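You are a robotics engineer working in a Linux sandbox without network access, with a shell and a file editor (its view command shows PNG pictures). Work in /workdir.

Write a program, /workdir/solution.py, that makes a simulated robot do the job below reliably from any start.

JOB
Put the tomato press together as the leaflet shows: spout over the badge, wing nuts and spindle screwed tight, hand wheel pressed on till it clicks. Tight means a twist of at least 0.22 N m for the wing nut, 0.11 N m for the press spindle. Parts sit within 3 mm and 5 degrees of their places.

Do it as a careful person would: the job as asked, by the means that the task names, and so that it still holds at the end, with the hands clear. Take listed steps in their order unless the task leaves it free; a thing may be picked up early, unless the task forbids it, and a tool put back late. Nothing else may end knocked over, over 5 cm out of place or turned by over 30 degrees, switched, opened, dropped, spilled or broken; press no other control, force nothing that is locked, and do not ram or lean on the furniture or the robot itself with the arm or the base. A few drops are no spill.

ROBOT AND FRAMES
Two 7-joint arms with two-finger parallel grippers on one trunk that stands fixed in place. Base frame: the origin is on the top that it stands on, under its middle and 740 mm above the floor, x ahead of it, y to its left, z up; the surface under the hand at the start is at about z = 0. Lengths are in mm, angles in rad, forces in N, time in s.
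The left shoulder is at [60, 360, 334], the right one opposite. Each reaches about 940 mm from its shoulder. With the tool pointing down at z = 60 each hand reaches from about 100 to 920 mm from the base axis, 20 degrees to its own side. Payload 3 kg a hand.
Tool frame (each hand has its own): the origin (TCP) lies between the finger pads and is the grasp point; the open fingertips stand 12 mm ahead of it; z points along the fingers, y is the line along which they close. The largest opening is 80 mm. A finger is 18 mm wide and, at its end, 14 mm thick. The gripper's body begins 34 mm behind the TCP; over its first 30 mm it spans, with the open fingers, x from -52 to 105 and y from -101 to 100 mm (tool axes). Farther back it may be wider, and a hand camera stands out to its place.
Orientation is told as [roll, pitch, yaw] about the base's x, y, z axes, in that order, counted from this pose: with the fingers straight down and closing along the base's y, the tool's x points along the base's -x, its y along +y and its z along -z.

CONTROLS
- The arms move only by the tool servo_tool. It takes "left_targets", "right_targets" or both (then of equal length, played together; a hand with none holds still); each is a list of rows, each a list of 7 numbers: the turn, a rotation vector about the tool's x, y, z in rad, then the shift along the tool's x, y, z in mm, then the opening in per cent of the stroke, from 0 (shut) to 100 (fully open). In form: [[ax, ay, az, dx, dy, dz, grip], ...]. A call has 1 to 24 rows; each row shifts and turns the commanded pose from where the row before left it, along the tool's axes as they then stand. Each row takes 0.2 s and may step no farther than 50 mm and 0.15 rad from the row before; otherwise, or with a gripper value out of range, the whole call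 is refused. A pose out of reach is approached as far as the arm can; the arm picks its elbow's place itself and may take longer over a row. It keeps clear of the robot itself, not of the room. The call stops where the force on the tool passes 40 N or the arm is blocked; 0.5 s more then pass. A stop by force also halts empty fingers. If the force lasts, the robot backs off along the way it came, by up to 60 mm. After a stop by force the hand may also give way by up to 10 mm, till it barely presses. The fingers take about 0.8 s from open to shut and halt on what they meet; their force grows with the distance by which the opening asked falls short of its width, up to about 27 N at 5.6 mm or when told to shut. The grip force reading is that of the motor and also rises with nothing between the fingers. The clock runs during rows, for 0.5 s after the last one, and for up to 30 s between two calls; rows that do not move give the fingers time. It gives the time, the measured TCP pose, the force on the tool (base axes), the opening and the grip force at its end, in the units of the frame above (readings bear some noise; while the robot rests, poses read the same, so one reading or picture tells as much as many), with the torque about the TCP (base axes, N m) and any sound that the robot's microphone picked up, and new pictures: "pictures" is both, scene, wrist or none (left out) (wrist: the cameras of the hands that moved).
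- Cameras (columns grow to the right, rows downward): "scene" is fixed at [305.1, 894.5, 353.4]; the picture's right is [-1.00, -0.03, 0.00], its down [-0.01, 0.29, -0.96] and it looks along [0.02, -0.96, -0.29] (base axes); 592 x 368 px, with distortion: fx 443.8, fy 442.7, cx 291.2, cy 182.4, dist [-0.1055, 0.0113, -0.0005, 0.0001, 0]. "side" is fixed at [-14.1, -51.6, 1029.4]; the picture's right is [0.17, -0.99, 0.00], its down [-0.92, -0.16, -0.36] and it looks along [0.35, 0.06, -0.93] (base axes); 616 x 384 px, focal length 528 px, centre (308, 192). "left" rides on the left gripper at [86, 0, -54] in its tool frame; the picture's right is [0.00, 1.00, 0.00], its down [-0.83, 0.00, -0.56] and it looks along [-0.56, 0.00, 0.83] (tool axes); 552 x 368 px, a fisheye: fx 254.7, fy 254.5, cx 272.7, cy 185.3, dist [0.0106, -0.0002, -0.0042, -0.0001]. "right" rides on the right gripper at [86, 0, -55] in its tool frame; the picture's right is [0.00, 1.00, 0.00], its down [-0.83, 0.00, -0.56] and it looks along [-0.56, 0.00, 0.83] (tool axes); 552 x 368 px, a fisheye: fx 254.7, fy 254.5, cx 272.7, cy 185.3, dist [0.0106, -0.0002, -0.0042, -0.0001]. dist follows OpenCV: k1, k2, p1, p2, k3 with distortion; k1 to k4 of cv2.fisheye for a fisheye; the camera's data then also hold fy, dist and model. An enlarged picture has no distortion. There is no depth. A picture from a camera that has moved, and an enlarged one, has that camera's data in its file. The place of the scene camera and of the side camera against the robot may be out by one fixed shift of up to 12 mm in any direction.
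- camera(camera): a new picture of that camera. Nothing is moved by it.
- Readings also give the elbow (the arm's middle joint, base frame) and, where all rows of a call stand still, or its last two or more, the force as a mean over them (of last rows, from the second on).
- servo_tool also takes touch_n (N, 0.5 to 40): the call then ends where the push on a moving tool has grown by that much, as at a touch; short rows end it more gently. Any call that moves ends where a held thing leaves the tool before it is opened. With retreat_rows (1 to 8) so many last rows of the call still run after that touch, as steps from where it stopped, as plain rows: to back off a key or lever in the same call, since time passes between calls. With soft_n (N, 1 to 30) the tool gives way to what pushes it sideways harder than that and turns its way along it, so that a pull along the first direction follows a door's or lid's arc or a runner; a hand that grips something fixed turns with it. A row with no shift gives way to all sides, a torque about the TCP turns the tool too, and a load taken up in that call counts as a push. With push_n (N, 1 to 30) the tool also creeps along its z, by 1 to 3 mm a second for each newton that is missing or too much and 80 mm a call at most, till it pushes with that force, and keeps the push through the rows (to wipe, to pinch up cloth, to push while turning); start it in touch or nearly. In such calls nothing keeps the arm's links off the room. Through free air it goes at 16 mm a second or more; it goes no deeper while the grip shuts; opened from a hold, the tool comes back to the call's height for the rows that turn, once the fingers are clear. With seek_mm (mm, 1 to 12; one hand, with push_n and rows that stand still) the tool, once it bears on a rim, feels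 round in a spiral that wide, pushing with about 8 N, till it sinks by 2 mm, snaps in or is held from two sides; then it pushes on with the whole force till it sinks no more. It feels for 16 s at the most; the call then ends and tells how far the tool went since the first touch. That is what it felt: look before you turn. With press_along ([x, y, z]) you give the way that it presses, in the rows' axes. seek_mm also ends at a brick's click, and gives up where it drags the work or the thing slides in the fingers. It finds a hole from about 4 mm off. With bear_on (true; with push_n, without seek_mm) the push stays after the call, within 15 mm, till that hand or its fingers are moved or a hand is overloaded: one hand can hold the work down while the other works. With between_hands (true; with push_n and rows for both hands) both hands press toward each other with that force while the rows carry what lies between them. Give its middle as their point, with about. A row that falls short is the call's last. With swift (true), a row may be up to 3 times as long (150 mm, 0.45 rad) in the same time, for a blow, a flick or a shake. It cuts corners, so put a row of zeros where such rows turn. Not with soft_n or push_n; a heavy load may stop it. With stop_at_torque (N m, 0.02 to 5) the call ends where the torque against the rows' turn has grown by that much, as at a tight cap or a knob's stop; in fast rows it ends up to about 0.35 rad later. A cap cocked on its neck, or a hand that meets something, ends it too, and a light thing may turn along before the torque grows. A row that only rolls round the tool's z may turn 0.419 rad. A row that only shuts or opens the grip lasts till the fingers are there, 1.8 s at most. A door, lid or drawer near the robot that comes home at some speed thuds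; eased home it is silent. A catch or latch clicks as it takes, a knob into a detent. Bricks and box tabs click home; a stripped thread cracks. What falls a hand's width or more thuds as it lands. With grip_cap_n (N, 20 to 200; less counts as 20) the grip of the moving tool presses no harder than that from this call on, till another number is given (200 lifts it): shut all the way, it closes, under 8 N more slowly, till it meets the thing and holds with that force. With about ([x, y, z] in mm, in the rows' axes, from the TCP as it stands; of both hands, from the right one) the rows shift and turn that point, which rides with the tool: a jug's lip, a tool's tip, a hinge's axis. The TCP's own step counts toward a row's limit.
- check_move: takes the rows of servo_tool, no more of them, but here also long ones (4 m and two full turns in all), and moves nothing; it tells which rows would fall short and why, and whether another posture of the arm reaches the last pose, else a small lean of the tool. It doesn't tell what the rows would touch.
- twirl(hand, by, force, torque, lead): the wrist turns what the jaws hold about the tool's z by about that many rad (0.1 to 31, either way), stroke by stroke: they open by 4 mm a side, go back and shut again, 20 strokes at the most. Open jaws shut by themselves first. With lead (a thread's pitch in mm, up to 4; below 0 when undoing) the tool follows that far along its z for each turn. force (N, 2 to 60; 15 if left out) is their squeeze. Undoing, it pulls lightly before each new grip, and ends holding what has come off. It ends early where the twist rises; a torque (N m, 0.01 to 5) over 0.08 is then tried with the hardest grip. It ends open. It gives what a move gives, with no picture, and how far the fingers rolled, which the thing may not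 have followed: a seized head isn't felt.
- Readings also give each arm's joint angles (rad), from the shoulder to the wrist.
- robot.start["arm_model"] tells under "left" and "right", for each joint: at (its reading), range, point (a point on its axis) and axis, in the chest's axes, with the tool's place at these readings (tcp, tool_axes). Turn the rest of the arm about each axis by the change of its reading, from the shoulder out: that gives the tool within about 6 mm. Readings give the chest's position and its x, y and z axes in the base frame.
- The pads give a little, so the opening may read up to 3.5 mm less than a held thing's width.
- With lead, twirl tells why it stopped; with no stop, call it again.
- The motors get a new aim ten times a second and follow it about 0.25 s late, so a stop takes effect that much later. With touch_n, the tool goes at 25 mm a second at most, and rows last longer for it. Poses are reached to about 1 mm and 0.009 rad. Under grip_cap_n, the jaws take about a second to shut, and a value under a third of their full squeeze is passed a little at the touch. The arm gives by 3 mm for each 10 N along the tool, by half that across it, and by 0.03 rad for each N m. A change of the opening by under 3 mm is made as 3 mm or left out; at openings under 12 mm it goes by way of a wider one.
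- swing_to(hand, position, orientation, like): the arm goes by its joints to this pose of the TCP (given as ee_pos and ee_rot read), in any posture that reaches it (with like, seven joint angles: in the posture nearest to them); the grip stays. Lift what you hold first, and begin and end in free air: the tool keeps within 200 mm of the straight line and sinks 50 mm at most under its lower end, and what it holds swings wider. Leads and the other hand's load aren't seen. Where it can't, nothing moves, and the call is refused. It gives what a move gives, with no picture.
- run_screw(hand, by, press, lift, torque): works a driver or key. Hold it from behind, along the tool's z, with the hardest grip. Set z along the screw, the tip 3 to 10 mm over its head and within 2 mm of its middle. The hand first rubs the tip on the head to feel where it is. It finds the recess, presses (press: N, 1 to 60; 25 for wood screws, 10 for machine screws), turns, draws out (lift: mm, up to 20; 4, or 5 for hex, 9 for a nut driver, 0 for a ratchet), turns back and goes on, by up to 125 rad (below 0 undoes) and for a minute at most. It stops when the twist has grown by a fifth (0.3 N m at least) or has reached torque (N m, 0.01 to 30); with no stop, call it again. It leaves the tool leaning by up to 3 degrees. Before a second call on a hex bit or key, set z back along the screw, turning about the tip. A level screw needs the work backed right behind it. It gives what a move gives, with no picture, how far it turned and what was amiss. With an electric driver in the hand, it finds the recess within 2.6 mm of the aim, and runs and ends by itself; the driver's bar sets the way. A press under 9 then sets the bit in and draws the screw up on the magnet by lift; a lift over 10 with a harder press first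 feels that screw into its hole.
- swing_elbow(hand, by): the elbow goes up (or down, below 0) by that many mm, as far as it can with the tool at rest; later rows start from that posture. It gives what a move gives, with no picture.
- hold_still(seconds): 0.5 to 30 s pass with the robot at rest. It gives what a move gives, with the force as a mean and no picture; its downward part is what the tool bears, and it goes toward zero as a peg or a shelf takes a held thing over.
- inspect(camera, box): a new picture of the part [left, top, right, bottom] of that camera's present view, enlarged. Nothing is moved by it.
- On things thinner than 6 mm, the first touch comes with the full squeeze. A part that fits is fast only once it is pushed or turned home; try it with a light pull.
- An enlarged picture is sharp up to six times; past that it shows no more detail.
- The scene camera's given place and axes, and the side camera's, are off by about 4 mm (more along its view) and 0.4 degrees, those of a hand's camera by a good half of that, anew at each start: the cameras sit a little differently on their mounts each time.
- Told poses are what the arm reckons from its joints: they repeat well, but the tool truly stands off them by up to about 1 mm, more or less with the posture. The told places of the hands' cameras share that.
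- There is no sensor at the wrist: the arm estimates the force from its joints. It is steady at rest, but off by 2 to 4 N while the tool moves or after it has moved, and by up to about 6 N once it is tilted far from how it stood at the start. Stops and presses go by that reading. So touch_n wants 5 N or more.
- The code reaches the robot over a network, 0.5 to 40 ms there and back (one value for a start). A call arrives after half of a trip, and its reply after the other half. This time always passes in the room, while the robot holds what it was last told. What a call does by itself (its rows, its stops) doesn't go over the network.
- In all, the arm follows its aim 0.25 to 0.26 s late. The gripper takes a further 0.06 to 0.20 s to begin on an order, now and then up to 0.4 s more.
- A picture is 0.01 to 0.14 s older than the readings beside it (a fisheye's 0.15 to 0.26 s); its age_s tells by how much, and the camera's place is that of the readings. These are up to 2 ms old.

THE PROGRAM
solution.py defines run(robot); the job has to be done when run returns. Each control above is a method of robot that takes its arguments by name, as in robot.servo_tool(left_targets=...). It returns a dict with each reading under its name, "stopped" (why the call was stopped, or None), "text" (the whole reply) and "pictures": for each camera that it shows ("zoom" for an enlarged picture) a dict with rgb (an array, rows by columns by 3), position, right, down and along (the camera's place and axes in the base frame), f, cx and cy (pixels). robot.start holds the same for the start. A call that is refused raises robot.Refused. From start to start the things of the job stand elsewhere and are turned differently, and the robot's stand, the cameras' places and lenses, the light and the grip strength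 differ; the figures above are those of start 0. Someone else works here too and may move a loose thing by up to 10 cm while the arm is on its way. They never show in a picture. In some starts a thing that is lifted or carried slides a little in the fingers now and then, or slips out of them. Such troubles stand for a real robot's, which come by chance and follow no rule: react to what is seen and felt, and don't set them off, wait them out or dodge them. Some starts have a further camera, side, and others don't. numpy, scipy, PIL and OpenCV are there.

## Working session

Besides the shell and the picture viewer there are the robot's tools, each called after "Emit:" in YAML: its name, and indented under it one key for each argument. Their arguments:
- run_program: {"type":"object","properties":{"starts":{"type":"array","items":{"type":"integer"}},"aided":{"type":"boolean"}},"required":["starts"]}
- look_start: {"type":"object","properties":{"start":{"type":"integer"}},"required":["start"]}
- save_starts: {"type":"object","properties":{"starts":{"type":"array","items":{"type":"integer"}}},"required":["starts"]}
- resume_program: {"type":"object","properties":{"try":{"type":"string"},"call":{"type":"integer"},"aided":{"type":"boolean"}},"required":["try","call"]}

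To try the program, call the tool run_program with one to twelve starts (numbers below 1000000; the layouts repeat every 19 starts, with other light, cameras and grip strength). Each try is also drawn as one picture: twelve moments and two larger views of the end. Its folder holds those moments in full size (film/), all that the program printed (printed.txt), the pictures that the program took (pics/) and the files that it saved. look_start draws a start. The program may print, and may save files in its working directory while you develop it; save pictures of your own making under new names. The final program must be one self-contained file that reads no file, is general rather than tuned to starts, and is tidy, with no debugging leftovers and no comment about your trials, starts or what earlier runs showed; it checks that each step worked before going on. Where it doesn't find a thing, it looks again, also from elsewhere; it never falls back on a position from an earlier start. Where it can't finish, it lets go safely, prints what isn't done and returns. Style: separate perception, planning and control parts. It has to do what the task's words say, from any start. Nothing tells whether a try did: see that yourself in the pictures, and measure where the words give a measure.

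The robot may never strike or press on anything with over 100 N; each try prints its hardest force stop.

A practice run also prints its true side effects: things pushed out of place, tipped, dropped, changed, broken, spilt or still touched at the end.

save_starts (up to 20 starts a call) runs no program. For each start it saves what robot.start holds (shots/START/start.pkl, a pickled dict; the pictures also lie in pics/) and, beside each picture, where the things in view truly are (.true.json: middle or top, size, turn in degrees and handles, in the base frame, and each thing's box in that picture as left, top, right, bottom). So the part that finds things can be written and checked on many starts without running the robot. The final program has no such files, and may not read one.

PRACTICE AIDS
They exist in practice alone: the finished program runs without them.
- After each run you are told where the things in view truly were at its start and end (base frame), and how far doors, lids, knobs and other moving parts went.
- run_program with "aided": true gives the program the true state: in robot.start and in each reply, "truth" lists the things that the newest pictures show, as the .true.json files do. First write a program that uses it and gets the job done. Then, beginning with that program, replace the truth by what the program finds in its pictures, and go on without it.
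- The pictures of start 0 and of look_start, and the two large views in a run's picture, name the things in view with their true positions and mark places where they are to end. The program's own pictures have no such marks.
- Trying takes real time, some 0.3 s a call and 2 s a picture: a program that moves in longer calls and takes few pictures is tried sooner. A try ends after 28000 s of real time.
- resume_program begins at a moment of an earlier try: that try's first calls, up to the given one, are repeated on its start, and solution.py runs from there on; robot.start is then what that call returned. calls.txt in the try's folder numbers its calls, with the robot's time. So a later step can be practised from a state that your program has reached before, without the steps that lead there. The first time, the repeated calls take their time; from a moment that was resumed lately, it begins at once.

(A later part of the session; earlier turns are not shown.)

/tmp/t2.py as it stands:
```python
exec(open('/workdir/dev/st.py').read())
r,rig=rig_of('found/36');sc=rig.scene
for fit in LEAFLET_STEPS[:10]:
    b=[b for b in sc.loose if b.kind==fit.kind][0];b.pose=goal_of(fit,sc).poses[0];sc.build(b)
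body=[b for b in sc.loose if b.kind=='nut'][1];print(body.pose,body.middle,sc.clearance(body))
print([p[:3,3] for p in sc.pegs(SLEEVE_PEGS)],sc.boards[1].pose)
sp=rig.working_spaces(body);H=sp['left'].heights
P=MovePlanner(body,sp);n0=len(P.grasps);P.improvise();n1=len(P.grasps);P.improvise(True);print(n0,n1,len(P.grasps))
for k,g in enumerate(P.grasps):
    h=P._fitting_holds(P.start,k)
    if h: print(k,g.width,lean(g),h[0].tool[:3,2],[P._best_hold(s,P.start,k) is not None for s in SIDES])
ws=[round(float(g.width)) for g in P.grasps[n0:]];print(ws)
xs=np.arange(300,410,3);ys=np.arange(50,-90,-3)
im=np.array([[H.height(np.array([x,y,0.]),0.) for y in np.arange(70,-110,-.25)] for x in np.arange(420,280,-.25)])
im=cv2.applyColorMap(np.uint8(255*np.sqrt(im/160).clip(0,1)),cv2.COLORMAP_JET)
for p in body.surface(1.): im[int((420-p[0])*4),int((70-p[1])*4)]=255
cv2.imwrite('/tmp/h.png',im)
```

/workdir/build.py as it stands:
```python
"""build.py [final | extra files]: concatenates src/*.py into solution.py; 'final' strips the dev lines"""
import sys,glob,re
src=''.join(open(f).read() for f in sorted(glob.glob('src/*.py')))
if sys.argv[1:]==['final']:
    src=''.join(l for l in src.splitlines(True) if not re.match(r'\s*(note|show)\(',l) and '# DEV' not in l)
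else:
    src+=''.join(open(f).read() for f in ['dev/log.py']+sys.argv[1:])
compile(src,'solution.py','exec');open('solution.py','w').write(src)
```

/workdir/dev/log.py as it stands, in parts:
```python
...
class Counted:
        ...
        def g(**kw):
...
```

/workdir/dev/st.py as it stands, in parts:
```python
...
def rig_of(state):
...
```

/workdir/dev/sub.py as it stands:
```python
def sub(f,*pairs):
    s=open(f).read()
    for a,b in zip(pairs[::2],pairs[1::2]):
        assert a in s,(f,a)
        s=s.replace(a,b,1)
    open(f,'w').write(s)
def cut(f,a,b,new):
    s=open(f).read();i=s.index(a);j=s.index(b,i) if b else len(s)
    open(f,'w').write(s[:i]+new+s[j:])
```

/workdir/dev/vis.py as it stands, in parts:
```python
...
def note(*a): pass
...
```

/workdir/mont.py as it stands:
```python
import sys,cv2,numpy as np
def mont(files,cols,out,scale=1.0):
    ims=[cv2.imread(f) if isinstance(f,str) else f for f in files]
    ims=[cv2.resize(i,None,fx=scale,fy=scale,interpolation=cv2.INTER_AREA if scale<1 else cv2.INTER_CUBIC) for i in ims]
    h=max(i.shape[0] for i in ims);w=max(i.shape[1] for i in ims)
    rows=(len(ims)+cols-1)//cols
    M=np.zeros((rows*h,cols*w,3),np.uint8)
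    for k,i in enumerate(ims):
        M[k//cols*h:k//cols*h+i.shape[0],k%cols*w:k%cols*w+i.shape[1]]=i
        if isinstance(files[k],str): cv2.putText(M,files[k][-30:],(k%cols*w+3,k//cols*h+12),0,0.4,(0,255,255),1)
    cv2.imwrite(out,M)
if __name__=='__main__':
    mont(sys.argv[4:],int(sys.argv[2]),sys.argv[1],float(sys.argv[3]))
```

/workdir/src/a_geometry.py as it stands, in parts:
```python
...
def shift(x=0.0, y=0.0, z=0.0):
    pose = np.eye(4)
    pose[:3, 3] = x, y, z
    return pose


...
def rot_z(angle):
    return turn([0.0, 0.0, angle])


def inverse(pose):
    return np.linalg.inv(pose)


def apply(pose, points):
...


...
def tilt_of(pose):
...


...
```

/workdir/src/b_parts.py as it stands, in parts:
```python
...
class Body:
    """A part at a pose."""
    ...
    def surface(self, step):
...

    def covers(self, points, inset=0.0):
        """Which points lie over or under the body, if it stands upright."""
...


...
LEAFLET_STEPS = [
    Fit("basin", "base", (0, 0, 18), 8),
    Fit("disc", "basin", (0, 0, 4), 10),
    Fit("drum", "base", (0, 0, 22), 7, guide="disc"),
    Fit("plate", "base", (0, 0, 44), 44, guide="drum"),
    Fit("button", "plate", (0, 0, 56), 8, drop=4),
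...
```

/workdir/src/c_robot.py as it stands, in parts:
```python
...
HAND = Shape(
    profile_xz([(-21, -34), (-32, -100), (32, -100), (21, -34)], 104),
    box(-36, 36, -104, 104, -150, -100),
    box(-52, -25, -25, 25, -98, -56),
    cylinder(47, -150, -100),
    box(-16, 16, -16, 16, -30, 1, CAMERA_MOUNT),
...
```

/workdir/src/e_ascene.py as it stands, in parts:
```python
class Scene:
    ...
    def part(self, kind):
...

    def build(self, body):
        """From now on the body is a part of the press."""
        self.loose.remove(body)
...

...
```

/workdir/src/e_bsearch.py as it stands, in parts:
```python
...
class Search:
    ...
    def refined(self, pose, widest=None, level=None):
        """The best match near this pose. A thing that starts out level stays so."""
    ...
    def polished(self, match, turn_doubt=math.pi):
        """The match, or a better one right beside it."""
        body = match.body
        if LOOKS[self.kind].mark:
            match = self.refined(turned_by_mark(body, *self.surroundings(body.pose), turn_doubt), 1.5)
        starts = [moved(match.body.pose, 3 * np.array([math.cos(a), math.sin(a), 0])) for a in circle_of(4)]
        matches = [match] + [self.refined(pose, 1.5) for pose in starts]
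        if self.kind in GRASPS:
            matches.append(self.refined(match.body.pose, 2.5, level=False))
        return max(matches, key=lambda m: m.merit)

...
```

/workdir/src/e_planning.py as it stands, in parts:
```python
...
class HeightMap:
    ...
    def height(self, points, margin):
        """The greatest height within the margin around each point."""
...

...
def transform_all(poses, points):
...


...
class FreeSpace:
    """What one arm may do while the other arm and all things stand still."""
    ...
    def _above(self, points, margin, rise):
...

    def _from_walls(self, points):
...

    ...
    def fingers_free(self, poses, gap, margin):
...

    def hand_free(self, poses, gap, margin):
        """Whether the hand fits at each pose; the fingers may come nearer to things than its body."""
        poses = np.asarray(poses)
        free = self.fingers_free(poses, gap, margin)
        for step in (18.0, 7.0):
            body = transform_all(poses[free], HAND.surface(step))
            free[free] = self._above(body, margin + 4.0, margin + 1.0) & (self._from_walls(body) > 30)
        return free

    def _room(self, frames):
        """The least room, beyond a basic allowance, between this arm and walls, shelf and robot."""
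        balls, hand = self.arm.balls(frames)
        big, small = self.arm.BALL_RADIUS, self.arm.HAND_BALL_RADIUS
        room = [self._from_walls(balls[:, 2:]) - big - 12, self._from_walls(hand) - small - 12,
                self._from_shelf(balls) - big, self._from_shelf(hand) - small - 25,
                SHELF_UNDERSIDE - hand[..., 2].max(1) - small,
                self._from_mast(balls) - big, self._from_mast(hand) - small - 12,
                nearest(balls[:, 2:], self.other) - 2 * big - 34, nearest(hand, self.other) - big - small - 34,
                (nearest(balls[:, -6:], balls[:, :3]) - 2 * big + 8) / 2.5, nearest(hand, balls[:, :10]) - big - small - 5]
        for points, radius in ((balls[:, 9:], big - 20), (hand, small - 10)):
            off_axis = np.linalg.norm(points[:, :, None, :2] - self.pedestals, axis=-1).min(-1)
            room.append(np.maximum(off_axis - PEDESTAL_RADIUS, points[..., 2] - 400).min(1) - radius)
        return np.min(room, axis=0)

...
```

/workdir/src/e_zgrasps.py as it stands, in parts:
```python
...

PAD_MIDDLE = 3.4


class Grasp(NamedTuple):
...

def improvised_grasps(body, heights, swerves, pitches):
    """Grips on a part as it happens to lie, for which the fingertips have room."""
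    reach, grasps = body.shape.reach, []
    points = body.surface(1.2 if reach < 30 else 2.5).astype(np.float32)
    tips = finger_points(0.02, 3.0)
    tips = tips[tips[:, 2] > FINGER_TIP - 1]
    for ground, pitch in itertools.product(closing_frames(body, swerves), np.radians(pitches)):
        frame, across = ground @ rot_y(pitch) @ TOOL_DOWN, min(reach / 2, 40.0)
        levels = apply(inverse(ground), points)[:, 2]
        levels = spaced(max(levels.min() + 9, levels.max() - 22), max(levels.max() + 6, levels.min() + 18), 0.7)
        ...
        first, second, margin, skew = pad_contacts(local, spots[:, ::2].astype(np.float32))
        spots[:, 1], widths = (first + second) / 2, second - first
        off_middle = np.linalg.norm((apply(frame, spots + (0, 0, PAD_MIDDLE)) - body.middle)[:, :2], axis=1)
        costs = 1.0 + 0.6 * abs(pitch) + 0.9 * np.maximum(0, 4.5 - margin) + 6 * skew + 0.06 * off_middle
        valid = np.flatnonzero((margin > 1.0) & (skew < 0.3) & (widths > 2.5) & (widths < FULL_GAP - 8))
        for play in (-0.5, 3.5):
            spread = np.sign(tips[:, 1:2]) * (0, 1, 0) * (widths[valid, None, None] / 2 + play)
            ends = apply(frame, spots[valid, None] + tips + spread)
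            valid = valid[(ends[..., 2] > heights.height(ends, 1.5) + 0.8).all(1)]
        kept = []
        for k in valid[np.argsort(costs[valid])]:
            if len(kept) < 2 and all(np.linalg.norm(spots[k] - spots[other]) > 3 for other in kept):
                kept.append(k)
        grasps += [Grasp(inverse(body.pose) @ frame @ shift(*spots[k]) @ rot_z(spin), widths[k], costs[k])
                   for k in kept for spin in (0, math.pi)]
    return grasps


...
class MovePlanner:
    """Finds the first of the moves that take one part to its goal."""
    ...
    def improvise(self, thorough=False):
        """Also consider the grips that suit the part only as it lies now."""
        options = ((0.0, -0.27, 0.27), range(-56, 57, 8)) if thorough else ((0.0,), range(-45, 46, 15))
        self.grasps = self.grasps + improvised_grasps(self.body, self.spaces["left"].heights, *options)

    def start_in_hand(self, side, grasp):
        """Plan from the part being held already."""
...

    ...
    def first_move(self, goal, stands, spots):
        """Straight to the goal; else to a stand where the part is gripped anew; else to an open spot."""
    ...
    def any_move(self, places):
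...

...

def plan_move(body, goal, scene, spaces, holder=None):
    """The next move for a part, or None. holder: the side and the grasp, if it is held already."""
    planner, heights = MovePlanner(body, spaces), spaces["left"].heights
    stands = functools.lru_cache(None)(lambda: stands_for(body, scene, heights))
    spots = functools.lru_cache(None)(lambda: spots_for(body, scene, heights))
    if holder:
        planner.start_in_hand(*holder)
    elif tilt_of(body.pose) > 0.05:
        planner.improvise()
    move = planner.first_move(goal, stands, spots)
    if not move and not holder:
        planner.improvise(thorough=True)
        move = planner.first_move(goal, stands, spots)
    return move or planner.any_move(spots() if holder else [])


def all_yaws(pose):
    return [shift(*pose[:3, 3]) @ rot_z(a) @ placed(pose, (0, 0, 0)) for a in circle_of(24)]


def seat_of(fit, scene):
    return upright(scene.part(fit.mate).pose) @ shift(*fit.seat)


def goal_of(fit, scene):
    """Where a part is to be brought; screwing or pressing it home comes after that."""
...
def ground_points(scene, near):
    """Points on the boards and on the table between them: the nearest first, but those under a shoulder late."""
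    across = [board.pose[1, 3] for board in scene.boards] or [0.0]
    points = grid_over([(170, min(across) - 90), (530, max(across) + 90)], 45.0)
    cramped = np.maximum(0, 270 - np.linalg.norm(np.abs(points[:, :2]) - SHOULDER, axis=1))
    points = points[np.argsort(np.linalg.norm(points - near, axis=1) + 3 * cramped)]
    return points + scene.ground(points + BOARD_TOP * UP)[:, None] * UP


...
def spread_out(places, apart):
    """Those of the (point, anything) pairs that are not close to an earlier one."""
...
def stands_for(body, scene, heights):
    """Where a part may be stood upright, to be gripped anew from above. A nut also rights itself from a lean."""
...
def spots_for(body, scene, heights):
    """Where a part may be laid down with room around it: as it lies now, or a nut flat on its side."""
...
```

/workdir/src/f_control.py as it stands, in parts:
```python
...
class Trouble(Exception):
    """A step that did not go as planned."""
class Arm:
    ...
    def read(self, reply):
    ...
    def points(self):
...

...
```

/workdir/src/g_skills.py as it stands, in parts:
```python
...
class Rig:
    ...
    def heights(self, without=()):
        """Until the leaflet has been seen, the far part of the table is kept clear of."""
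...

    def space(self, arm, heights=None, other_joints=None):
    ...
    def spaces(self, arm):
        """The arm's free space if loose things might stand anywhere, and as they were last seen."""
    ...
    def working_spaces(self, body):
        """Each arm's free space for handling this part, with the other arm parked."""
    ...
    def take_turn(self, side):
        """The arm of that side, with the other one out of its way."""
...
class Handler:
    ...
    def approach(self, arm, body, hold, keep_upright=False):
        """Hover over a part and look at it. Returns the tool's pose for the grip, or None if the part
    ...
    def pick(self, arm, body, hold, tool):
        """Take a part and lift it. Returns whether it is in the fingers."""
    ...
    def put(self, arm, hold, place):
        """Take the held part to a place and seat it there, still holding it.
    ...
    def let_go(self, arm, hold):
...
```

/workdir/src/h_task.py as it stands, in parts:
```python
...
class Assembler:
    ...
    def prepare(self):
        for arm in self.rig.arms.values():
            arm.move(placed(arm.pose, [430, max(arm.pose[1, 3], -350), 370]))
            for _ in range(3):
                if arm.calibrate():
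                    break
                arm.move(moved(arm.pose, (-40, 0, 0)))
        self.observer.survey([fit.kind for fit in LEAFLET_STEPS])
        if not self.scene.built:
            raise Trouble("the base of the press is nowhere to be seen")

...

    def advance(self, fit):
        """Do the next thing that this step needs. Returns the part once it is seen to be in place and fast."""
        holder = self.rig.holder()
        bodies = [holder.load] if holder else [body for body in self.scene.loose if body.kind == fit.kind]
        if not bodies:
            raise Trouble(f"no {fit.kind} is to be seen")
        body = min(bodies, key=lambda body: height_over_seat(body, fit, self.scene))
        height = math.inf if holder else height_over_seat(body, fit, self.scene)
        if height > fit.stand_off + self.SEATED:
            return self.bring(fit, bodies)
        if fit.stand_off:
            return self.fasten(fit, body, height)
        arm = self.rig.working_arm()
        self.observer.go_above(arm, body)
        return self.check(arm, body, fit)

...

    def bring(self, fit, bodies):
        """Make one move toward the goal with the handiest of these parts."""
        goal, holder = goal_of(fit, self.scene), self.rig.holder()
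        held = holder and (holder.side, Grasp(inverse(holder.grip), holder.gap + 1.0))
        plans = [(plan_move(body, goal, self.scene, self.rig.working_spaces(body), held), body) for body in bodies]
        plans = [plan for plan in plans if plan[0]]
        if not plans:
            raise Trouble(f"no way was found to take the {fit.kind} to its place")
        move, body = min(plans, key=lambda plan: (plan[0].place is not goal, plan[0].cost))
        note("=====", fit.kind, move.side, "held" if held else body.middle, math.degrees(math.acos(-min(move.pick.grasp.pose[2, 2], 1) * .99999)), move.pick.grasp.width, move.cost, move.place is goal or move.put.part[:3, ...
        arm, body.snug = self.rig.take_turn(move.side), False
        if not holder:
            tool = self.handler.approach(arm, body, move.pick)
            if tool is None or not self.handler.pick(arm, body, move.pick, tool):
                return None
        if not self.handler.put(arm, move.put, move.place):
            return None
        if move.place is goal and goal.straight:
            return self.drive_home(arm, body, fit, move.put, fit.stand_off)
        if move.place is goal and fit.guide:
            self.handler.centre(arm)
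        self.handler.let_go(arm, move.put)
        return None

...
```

View /tmp/h.png

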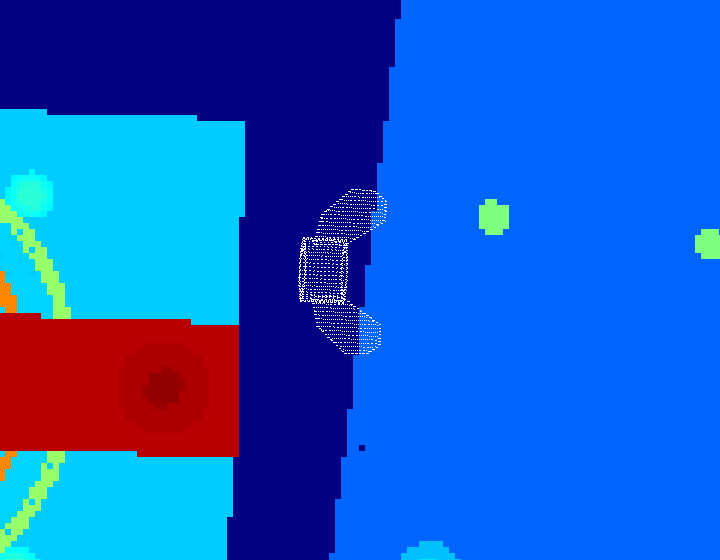

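```bash
cd /workdir; cat > /tmp/e3.py <<'E'
exec(open('dev/sub.py').read())
cut('src/e_planning.py','    def hand_free(self','    def _room(','''    def body_free(self, poses, margin):
        """Whether the hand, apart from its fingers, fits at each pose."""
        free = np.ones(len(poses), bool)
        for step in (40.0, 18.0, 7.0):
            body = transform_all(poses[free], HAND.surface(step))
            free[free] = self._above(body, margin + 4.0, margin + 1.0) & (self._from_walls(body) > 30)
        return free

    def hand_free(self, poses, gap, margin):
        """Whether the hand fits at each pose; the fingers may come nearer to things than its body."""
        poses = np.asarray(poses)
        free = self.fingers_free(poses, gap, margin)
        free[free] = self.body_free(poses[free], margin)
        return free

''')
Z='src/e_zgrasps.py'
sub(Z,'''def improvised_grasps(body, heights, swerves, pitches):
    """Grips on a part as it happens to lie, for which the fingertips have room."""''','''def improvised_grasps(body, space, swerves, pitches):
    """Grips on a part as it happens to lie, for which the hand has room."""''',
'heights.height(ends, 1.5)','space.heights.height(ends, 1.5)',
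'''        kept = []
        for k in valid[np.argsort(costs[valid])]:
            if len(kept) < 2 and all(np.linalg.norm(spots[k] - spots[other]) > 3 for other in kept):
                kept.append(k)
        grasps += [Grasp(inverse(body.pose) @ frame @ shift(*spots[k]) @ rot_z(spin), widths[k], costs[k])
                   for k in kept for spin in (0, math.pi)]
''','''        valid = valid[np.argsort(costs[valid])]
        for spin in (0, math.pi):
            tools = np.tile(frame @ rot_z(spin), (len(valid), 1, 1))
            tools[:, :3, 3] = apply(frame, spots[valid])
            fitting = ((spots[valid[k]], k) for k in np.flatnonzero(space.body_free(tools, 1.5)))
            grasps += [Grasp(inverse(body.pose) @ tools[k], widths[valid[k]], costs[valid[k]])
                       for _, k in itertools.islice(spread_out(fitting, 3.0), 2)]
''','self.spaces["left"].heights, *options)','self.spaces["left"], *options)',
'((0.0, -0.27, 0.27), range(-56, 57, 8))','((0.0, -0.14, 0.14, -0.27, 0.27), range(-55, 56, 5))')
E
python3 /tmp/e3.py; time python3 /tmp/t2.py | cut -c1-200
```

```text
[[  1.00   0.01  -0.04 352.64]
 [ -0.04   0.10  -0.99  -5.33]
 [ -0.00   0.99   0.10   7.94]
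 [  0.00   0.00   0.00   1.00]] [352.20 -15.66   9.02] 0.0
[array([365.93, -53.08,   0.00]), array([ 359.17, -107.66,    0.00])] [[   0.99    0.12   -0.00  333.79]
 [  -0.12    0.99   -0.00 -149.86]
 [   0.00    0.00    1.00    0.00]
 [   0.00    0.00    0.00    1.00]]
90 90 90
[]
real	0m10.425s
user	0m8.781s
sys	0m1.303s
```

```bash
cd /workdir; cat > /tmp/t3.py <<'E'
exec(open('/workdir/dev/st.py').read())
orig=FreeSpace.body_free
for upto in (0,6,7,10):
  r,rig=rig_of('found/36');sc=rig.scene
  for fit in LEAFLET_STEPS[:upto]:
    b=[b for b in sc.loose if b.kind==fit.kind][0];b.pose=goal_of(fit,sc).poses[0];sc.build(b)
  body=[b for b in sc.loose if b.kind=='nut'][1]
  sp=rig.working_spaces(body)
  for dm in (0,2.5,4.5):
    FreeSpace.body_free=lambda s,p,m:orig(s,p,m-dm)
    G=improvised_grasps(body,sp['left'],(0.0, -0.14, 0.14, -0.27, 0.27), range(-55, 56, 5))
    print(upto,dm,len(G),[((body.pose@g.pose)[:3,2].round(2),(body.pose@g.pose)[:3,0].round(2),round(float(g.cost),1)) for g in sorted(G,key=lambda g:g.cost)[:2]],flush=True)
E
python3 /tmp/t3.py | sed 's/array//g'
```

```text
0 0 0 []
0 2.5 0 []
0 4.5 0 []
6 0 0 []
6 2.5 0 []
6 4.5 0 []
7 0 2 [(([ 0.01,  0.26, -0.97]), ([0.04, 0.97, 0.26]), 4.1), (([ 0.01,  0.34, -0.94]), ([0.04, 0.94, 0.34]), 4.2)]
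7 2.5 3 [(([ 0.01,  0.26, -0.97]), ([0.04, 0.97, 0.26]), 4.1), (([ 0.01,  0.34, -0.94]), ([0.04, 0.94, 0.34]), 4.2)]
7 4.5 5 [(([ 0.02,  0.50, -0.87]), ([0.04, 0.87, 0.50]), 3.9), (([ 0.01,  0.26, -0.97]), ([0.04, 0.97, 0.26]), 4.1)]
10 0 0 []
10 2.5 0 []
10 4.5 0 []
```

```bash
cd /workdir; python3 dev/mont.py /tmp/m.png 2 1.3 shots/17/pics/000_scene.png shots/17/pics/000_right.png 2>&1 | tail -2; ls shots/17/pics
```

```text
python3.13: can't open file '/workdir/dev/mont.py': [Errno 2] No such file or directory
000_left.json
000_left.png
000_left.true.json
000_right.json
000_right.png
000_right.true.json
000_scene.json
000_scene.png
000_scene.true.json
000_side.json
000_side.png
000_side.true.json
```

```bash
cd /workdir; cat > /tmp/e4.py <<'E'
exec(open('dev/sub.py').read())
Z='src/e_zgrasps.py'
cut(Z,'def plan_move(','def all_yaws','''def plan_move(body, goal, scene, spaces, holder=None):
    """The next move that takes a part toward its goal or, without a goal, to an open spot; or None.
    holder: the side and the grasp, if it is held already."""
    planner, heights = MovePlanner(body, spaces), spaces["left"].heights
    stands = functools.lru_cache(None)(lambda: stands_for(body, scene, heights))
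    spots = functools.lru_cache(None)(lambda: spots_for(body, scene, heights))

    def search():
        return planner.first_move(goal, stands, spots) if goal else planner.any_move(spots())

    if holder:
        planner.start_in_hand(*holder)
        return search() or planner.any_move(spots())
    if tilt_of(body.pose) > 0.05:
        planner.improvise()
    move = search()
    if not move:
        planner.improvise(thorough=True)
    return move or search()


''')
sub(Z,'''    """Points on the boards and on the table between them: the nearest first, but those under a shoulder late."""''',
'''    """Points on the boards and on the table, clear of the press: the nearest first, but those under a shoulder late."""''',
'''    cramped = np''','''    points = points[~scene.built[0].covers(points, -SHUT_IN - 15)]
    cramped = np''','''PAD_MIDDLE = 3.4
''','''PAD_MIDDLE = 3.4
SHUT_IN = 50.0    # nearer than this to the crossbar's outline, a hand hardly gets down to the table
''')
H='src/h_task.py'
cut(H,'    def advance(self','        bodies = [holder','''    def advance(self, fit):
        """Do the next thing that this step needs. Returns the part once it is seen to be in place and fast."""
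        if any(self.lay_aside(body) for body in self.in_the_way(fit)):
            return None
        holder = self.rig.holder()
''')
sub(H,'''        if not bodies:
            raise Trouble(f"no {fit.kind} is to be seen")
''','''        if not bodies or bodies[0].kind != fit.kind:
            raise Trouble(f"no {fit.kind} is at hand")
''')
cut(H,'    def bring(self','        if move.place is goal and goal.straight','''    def plan(self, body, goal):
        holder = self.rig.holder()
        held = holder and (holder.side, Grasp(inverse(holder.grip), holder.gap + 1.0))
        return plan_move(body, goal, self.scene, self.rig.working_spaces(body), held)

    def carry(self, body, move):
        """Take a part to where the move ends. Returns the arm that then holds it there, or None."""
        note("=====", body.kind, move.side, "held" if self.rig.holder() else body.middle, math.degrees(math.acos(-min(move.pick.grasp.pose[2, 2], 1) * .99999)), move.pick.grasp.width, move.cost, move.put.part[:3, 3], tilt_of(move.put.part), move.pick.opening, move.put.opening, move.put.rise)
        arm, body.snug = self.rig.take_turn(move.side), False
        if not arm.load:
            tool = self.handler.approach(arm, body, move.pick)
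            if tool is None or not self.handler.pick(arm, body, move.pick, tool):
                return None
        return arm if self.handler.put(arm, move.put, move.place) else None

    def in_the_way(self, fit):
        """The parts of later steps that are in the fingers, or that the crossbar would shut in."""
        holder, bodies = self.rig.holder(), []
        if holder:
            bodies = [holder.load]
        elif fit.kind == "crossbar":
            crossbar = Body(fit.kind, seat_of(fit, self.scene))
            bodies = [body for body in self.scene.loose if crossbar.covers(body.middle, -SHUT_IN)]
        return [body for body in bodies if body.kind != fit.kind]

    def lay_aside(self, body):
        """Move a part to an open spot. Returns whether there is a way to do so."""
        move = self.plan(body, None)
        arm = move and self.carry(body, move)
        if arm:
            self.handler.let_go(arm, move.put)
        return bool(move)

    def bring(self, fit, bodies):
        """Make one move toward the goal with the handiest of these parts."""
        goal = goal_of(fit, self.scene)
        plans = [(move, body) for body in bodies for move in [self.plan(body, goal)] if move]
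        if not plans:
            raise Trouble(f"no way was found to take the {fit.kind} to its place")
        move, body = min(plans, key=lambda plan: (plan[0].place is not goal, plan[0].cost))
        arm = self.carry(body, move)
        if not arm:
            return None
''')
cut(H,'''        holder = self.rig.holder()
        if holder:
            body, spaces''','        for arm in self.rig.arms.values():\n            self.rig.park','''        for _ in range(3):
            if self.rig.holder():
                self.lay_aside(self.rig.holder().load)
''')
sub('src/e_bsearch.py','''        matches = [match] + [self.refined(pose, 1.5) for pose in starts]
''','''        if self.kind == "nut":
            starts += [match.body.pose @ rot_z(roll) for roll in (-0.28, 0.28)]
        matches = [match] + [self.refined(pose, 1.5) for pose in starts]
''')
E
python3 /tmp/e4.py; sed -n '/def advance/,/def check/p' src/h_task.py; grep -n "def load_dump" -A12 dev/vis.py; ls runs/034_start23/d*nut.pkl runs/037_start39/d*nut.pkl runs/037_start43/d*nut.pkl | tr '\n' ' '
```

```text
    def advance(self, fit):
        """Do the next thing that this step needs. Returns the part once it is seen to be in place and fast."""
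        if any(self.lay_aside(body) for body in self.in_the_way(fit)):
            return None
        holder = self.rig.holder()
        bodies = [holder.load] if holder else [body for body in self.scene.loose if body.kind == fit.kind]
        if not bodies or bodies[0].kind != fit.kind:
            raise Trouble(f"no {fit.kind} is at hand")
        body = min(bodies, key=lambda body: height_over_seat(body, fit, self.scene))
        height = math.inf if holder else height_over_seat(body, fit, self.scene)
        if height > fit.stand_off + self.SEATED:
            return self.bring(fit, bodies)
        if fit.stand_off:
            return self.fasten(fit, body, height)
        arm = self.rig.working_arm()
        self.observer.go_above(arm, body)
        return self.check(arm, body, fit)

    def check(self, arm, body, fit):
60:def load_dump(f):
61-    """views, items, others of a dNNN dump"""
62-    import os
63-    d=os.path.dirname(f)
64-    if d not in _IDX:
65-        _IDX[d]={}
66-        for p in glob.glob(d+'/pics/*zoom*.png'): _IDX[d][int(cv2.imread(p).sum())]=p
67-    V,I,O=pickle.load(open(f,'rb'));S=dict(SHAPES,finger=FINGER);g=lambda L:[(S[n],p) for n,p in L];views=[]
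68-    for s,pose,fo,c,b,w in V:
69-        v=View(cv2.imread(_IDX[d][s])[:,:,::-1].copy(),pose,fo,c,g(b));v.wood=w;views.append(v)
70-    return views,g(I),g(O)
runs/034_start23/d091_697_nut.pkl runs/034_start23/d093_706_nut.pkl runs/034_start23/d094_753_nut.pkl runs/034_start23/d096_762_nut.pkl runs/034_start23/d098_769_nut.pkl runs/034_start23/d101_781_nut.pkl runs/034_start23/d102_806_nut.pkl runs/034_start23/d104_828_nut.pkl runs/034_start23/d106_840_nut.pkl runs/034_start23/d108_875_nut.pkl runs/034_start23/d110_888_nut.pkl runs/034_start23/d112_939_nut.pkl runs/034_start23/d114_946_nut.pkl runs/037_start39/d090_699_nut.pkl runs/037_start39/d092_709_nut.pkl runs/037_start39/d094_716_nut.pkl runs/037_start39/d097_727_nut.pkl runs/037_start39/d098_747_nut.pkl runs/037_start39/d100_767_nut.pkl runs/037_start39/d102_777_nut.pkl runs/037_start39/d104_855_nut.pkl runs/037_start39/d106_916_nut.pkl runs/037_start39/d108_927_nut.pkl runs/037_start39/d110_1005_nut.pkl runs/037_start39/d112_1021_nut.pkl runs/037_start39/d114_1099_nut.pkl runs/037_start39/d116_1110_nut.pkl runs/037_start39/d118_1143_nut.pkl runs/037_start39/d120_1158_nut.pkl runs/037_start39/d122_1165_nut.pkl runs/037_start39/d123_1173_nut.pkl runs/037_start39/d124_1199_nut.pkl runs/037_start39/d126_1206_nut.pkl runs/037_start43/d097_724_nut.pkl runs/037_start43/d099_733_nut.pkl runs/037_start43/d102_745_nut.pkl runs/037_start43/d103_770_nut.pkl runs/037_start43/d105_794_nut.pkl runs/037_start43/d107_807_nut.pkl runs/037_start43/d109_815_nut.pkl runs/037_start43/d111_852_nut.pkl 
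```

```bash
cd /workdir && ls && wc -l src/* && python3 build.py && python3 -c "import ast;ast.parse(open('solution.py').read())" && ls runs | tail -5
```

```text
bak
build.py
dev
mont.py
pics
runs
shots
solution.py
src
start0
tab.py
v
   254 src/a_geometry.py
   123 src/b_parts.py
   151 src/c_robot.py
   268 src/d_vision.py
    68 src/e_ascene.py
   318 src/e_bsearch.py
   306 src/e_planning.py
   395 src/e_zgrasps.py
   208 src/f_control.py
   406 src/g_skills.py
   195 src/h_task.py
  2692 total
036_start23
037_start38
037_start39
037_start41
037_start43
```

```bash
cd /workdir && cat src/h_task.py
```

```text
# ======================================================================================
# The job, step by step
# ======================================================================================

class Assembler:
    """Carries out the leaflet's steps, and goes on from whatever it finds when one goes wrong."""

    ACTIONS_PER_STEP, TROUBLES_PER_STEP = 30, 9
    SEATED = 2.0    # a part that is seen within this height of its seat counts as seated

    def __init__(self, robot):
        self.scene = Scene()
        self.rig = Rig(robot, self.scene)
        self.observer = Observer(self.rig)
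        self.handler = Handler(self.rig, self.observer)
        self.fastener = Fastener()

    def prepare(self):
        for arm in self.rig.arms.values():
            arm.move(placed(arm.pose, [430, max(arm.pose[1, 3], -350), 370]))
            for _ in range(3):
                if arm.calibrate():
                    break
                arm.move(moved(arm.pose, (-40, 0, 0)))
        self.observer.survey([fit.kind for fit in LEAFLET_STEPS])
        if not self.scene.built:
            raise Trouble("the base of the press is nowhere to be seen")

    def carry_out(self, fit):
        troubles, in_doubt = 0, False
        for _ in range(self.ACTIONS_PER_STEP):
            try:
                if in_doubt:
                    self.hands_up()
                    self.observer.survey([fit.kind])
                    in_doubt = False
                done = self.advance(fit)
                if done:
                    return self.scene.build(done)
            except Trouble as trouble:
                troubles, in_doubt = troubles + 1, True
                note("TROUBLE", trouble)
                if troubles == self.TROUBLES_PER_STEP:
                    raise
                print(f"At the {fit.kind}: {trouble}. Looking again.")
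        raise Trouble(f"the {fit.kind} does not come to sit as it should")

    def advance(self, fit):
        """Do the next thing that this step needs. Returns the part once it is seen to be in place and fast."""
        if any(self.lay_aside(body) for body in self.in_the_way(fit)):
            return None
        holder = self.rig.holder()
        bodies = [holder.load] if holder else [body for body in self.scene.loose if body.kind == fit.kind]
        if not bodies or bodies[0].kind != fit.kind:
            raise Trouble(f"no {fit.kind} is at hand")
        body = min(bodies, key=lambda body: height_over_seat(body, fit, self.scene))
        height = math.inf if holder else height_over_seat(body, fit, self.scene)
        if height > fit.stand_off + self.SEATED:
            return self.bring(fit, bodies)
        if fit.stand_off:
            return self.fasten(fit, body, height)
        arm = self.rig.working_arm()
        self.observer.go_above(arm, body)
        return self.check(arm, body, fit)

    def check(self, arm, body, fit):
        """Look at a part. Returns it if it is on its seat."""
        self.observer.examine(arm, body)
        note("CHECK", fit.kind, (inverse(self.scene.part(fit.mate).pose) @ body.pose)[:3, 3] - fit.seat, yaw_of(inverse(self.scene.built[0].pose) @ body.pose), height_over_seat(body, fit, self.scene))
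        if height_over_seat(body, fit, self.scene) > self.SEATED:
            return None
        body.pose = placed(body.upright_pose, seat_of(fit, self.scene)[:3, 3]) if fit.stand_off else body.upright_pose
        return body

    def plan(self, body, goal):
        holder = self.rig.holder()
        held = holder and (holder.side, Grasp(inverse(holder.grip), holder.gap + 1.0))
        return plan_move(body, goal, self.scene, self.rig.working_spaces(body), held)

    def carry(self, body, move):
        """Take a part to where the move ends. Returns the arm that then holds it there, or None."""
        note("=====", body.kind, move.side, "held" if self.rig.holder() else body.middle, math.degrees(math.acos(-min(move.pick.grasp.pose[2, 2], 1) * .99999)), move.pick.grasp.width, move.cost, move.put.part[:3, 3], tilt_of(move.put.part), move.pick.opening, move.put.opening, move.put.rise)
        arm, body.snug = self.rig.take_turn(move.side), False
        if not arm.load:
            tool = self.handler.approach(arm, body, move.pick)
            if tool is None or not self.handler.pick(arm, body, move.pick, tool):
                return None
        return arm if self.handler.put(arm, move.put, move.place) else None

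    def in_the_way(self, fit):
        """The parts of later steps that are in the fingers, or that the crossbar would shut in."""
        holder, bodies = self.rig.holder(), []
        if holder:
            bodies = [holder.load]
        elif fit.kind == "crossbar":
            crossbar = Body(fit.kind, seat_of(fit, self.scene))
            bodies = [body for body in self.scene.loose if crossbar.covers(body.middle, -SHUT_IN)]
        return [body for body in bodies if body.kind != fit.kind]

    def lay_aside(self, body):
        """Move a part to an open spot. Returns whether there is a way to do so."""
        move = self.plan(body, None)
        arm = move and self.carry(body, move)
        if arm:
            self.handler.let_go(arm, move.put)
        return bool(move)

    def bring(self, fit, bodies):
        """Make one move toward the goal with the handiest of these parts."""
        goal = goal_of(fit, self.scene)
        plans = [(move, body) for body in bodies for move in [self.plan(body, goal)] if move]
        if not plans:
            raise Trouble(f"no way was found to take the {fit.kind} to its place")
        move, body = min(plans, key=lambda plan: (plan[0].place is not goal, plan[0].cost))
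        arm = self.carry(body, move)
        if not arm:
            return None
        if move.place is goal and goal.straight:
            return self.drive_home(arm, body, fit, move.put, fit.stand_off)
        if move.place is goal and fit.guide:
            self.handler.centre(arm)
        self.handler.let_go(arm, move.put)
        return None

    def fasten(self, fit, body, height):
        """Take a part that has been started on its seat from above, and drive it on."""
        body.snug = body.snug and height < self.SEATED
        by_wings = fit.kind == "nut" and body.snug
        found = MovePlanner(body, self.rig.working_spaces(body), WING_FORK if by_wings else None).hold_from_above()
        if not found:
            raise Trouble(f"neither hand gets above the {fit.kind}")
        note("===== fasten", fit.kind, height, found[0], found[1].cost, found[1].joints)
        arm, hold = self.rig.take_turn(found[0]), found[1]
        tool = self.handler.approach(arm, body, hold, keep_upright=True)
        if tool is None or abs(height_over_seat(body, fit, self.scene) - height) > self.SEATED:
            return None
        self.handler.reach(arm, body, tool)
        if by_wings:
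            arm.set_opening(hold.grasp.width)
        elif not self.handler.close_on(arm, body, hold):
            return None
        return self.drive_home(arm, body, fit, hold, height)

    def drive_home(self, arm, body, fit, hold, height):
        """Press, spin down or tighten the part in the fingers. Returns it if it is then fast on its seat."""
        fast = False
        if not fit.thread:
            fast = self.fastener.press(arm)
        elif body.snug:
            fast = body.snug = self.fastener.tighten(arm, fit.thread)
        else:
            body.snug = self.fastener.run_down(arm, fit.thread, height)
        body.pose = placed(upright(arm.pose @ inverse(hold.grasp.pose)), seat_of(fit, self.scene)[:3, 3])
        if hold.grasp is WING_FORK[0]:
            body.pose = body.pose @ rot_z(FORK_LAG)
            arm.rows([[0, 0, -FORK_LAG / 3, 0, 0, 0]] * 3)
        self.handler.let_go(arm, hold._replace(opening=max(hold.opening, arm.opening)))
        seated = self.check(arm, body, fit)
        return seated if fast else None

    def hands_up(self):
        """Open the fingers that hold no part, and lift both hands clear of everything."""
        for arm in self.rig.arms.values():
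            if not arm.load and arm.opening < arm.gap - 1:
                arm.set_opening(min(arm.gap + 9, FULL_GAP))
            self.rig.rise(arm, self.rig.spaces(arm))

    def retire(self):
        """Lay down what is still held, and take both hands away."""
        self.hands_up()
        for _ in range(3):
            if self.rig.holder():
                self.lay_aside(self.rig.holder().load)
        for arm in self.rig.arms.values():
            self.rig.park(arm)


def run(robot):
    robot = Counted(robot)    # DEV
    assembler, steps = Assembler(robot), list(LEAFLET_STEPS)
    try:
        assembler.prepare()
        while steps:
            save_state(steps[0].kind, assembler.rig)    # DEV
            assembler.carry_out(steps[0])
            steps.pop(0)
        print("The press is put together.")
    except (Trouble, robot.Refused) as trouble:
        print(f"Stopped, as {trouble}. Not done: {', '.join(fit.kind for fit in steps)}.")
    try:
        assembler.retire()
    except (Trouble, robot.Refused) as trouble:
        print(f"The hands could not be taken away, as {trouble}.")
```

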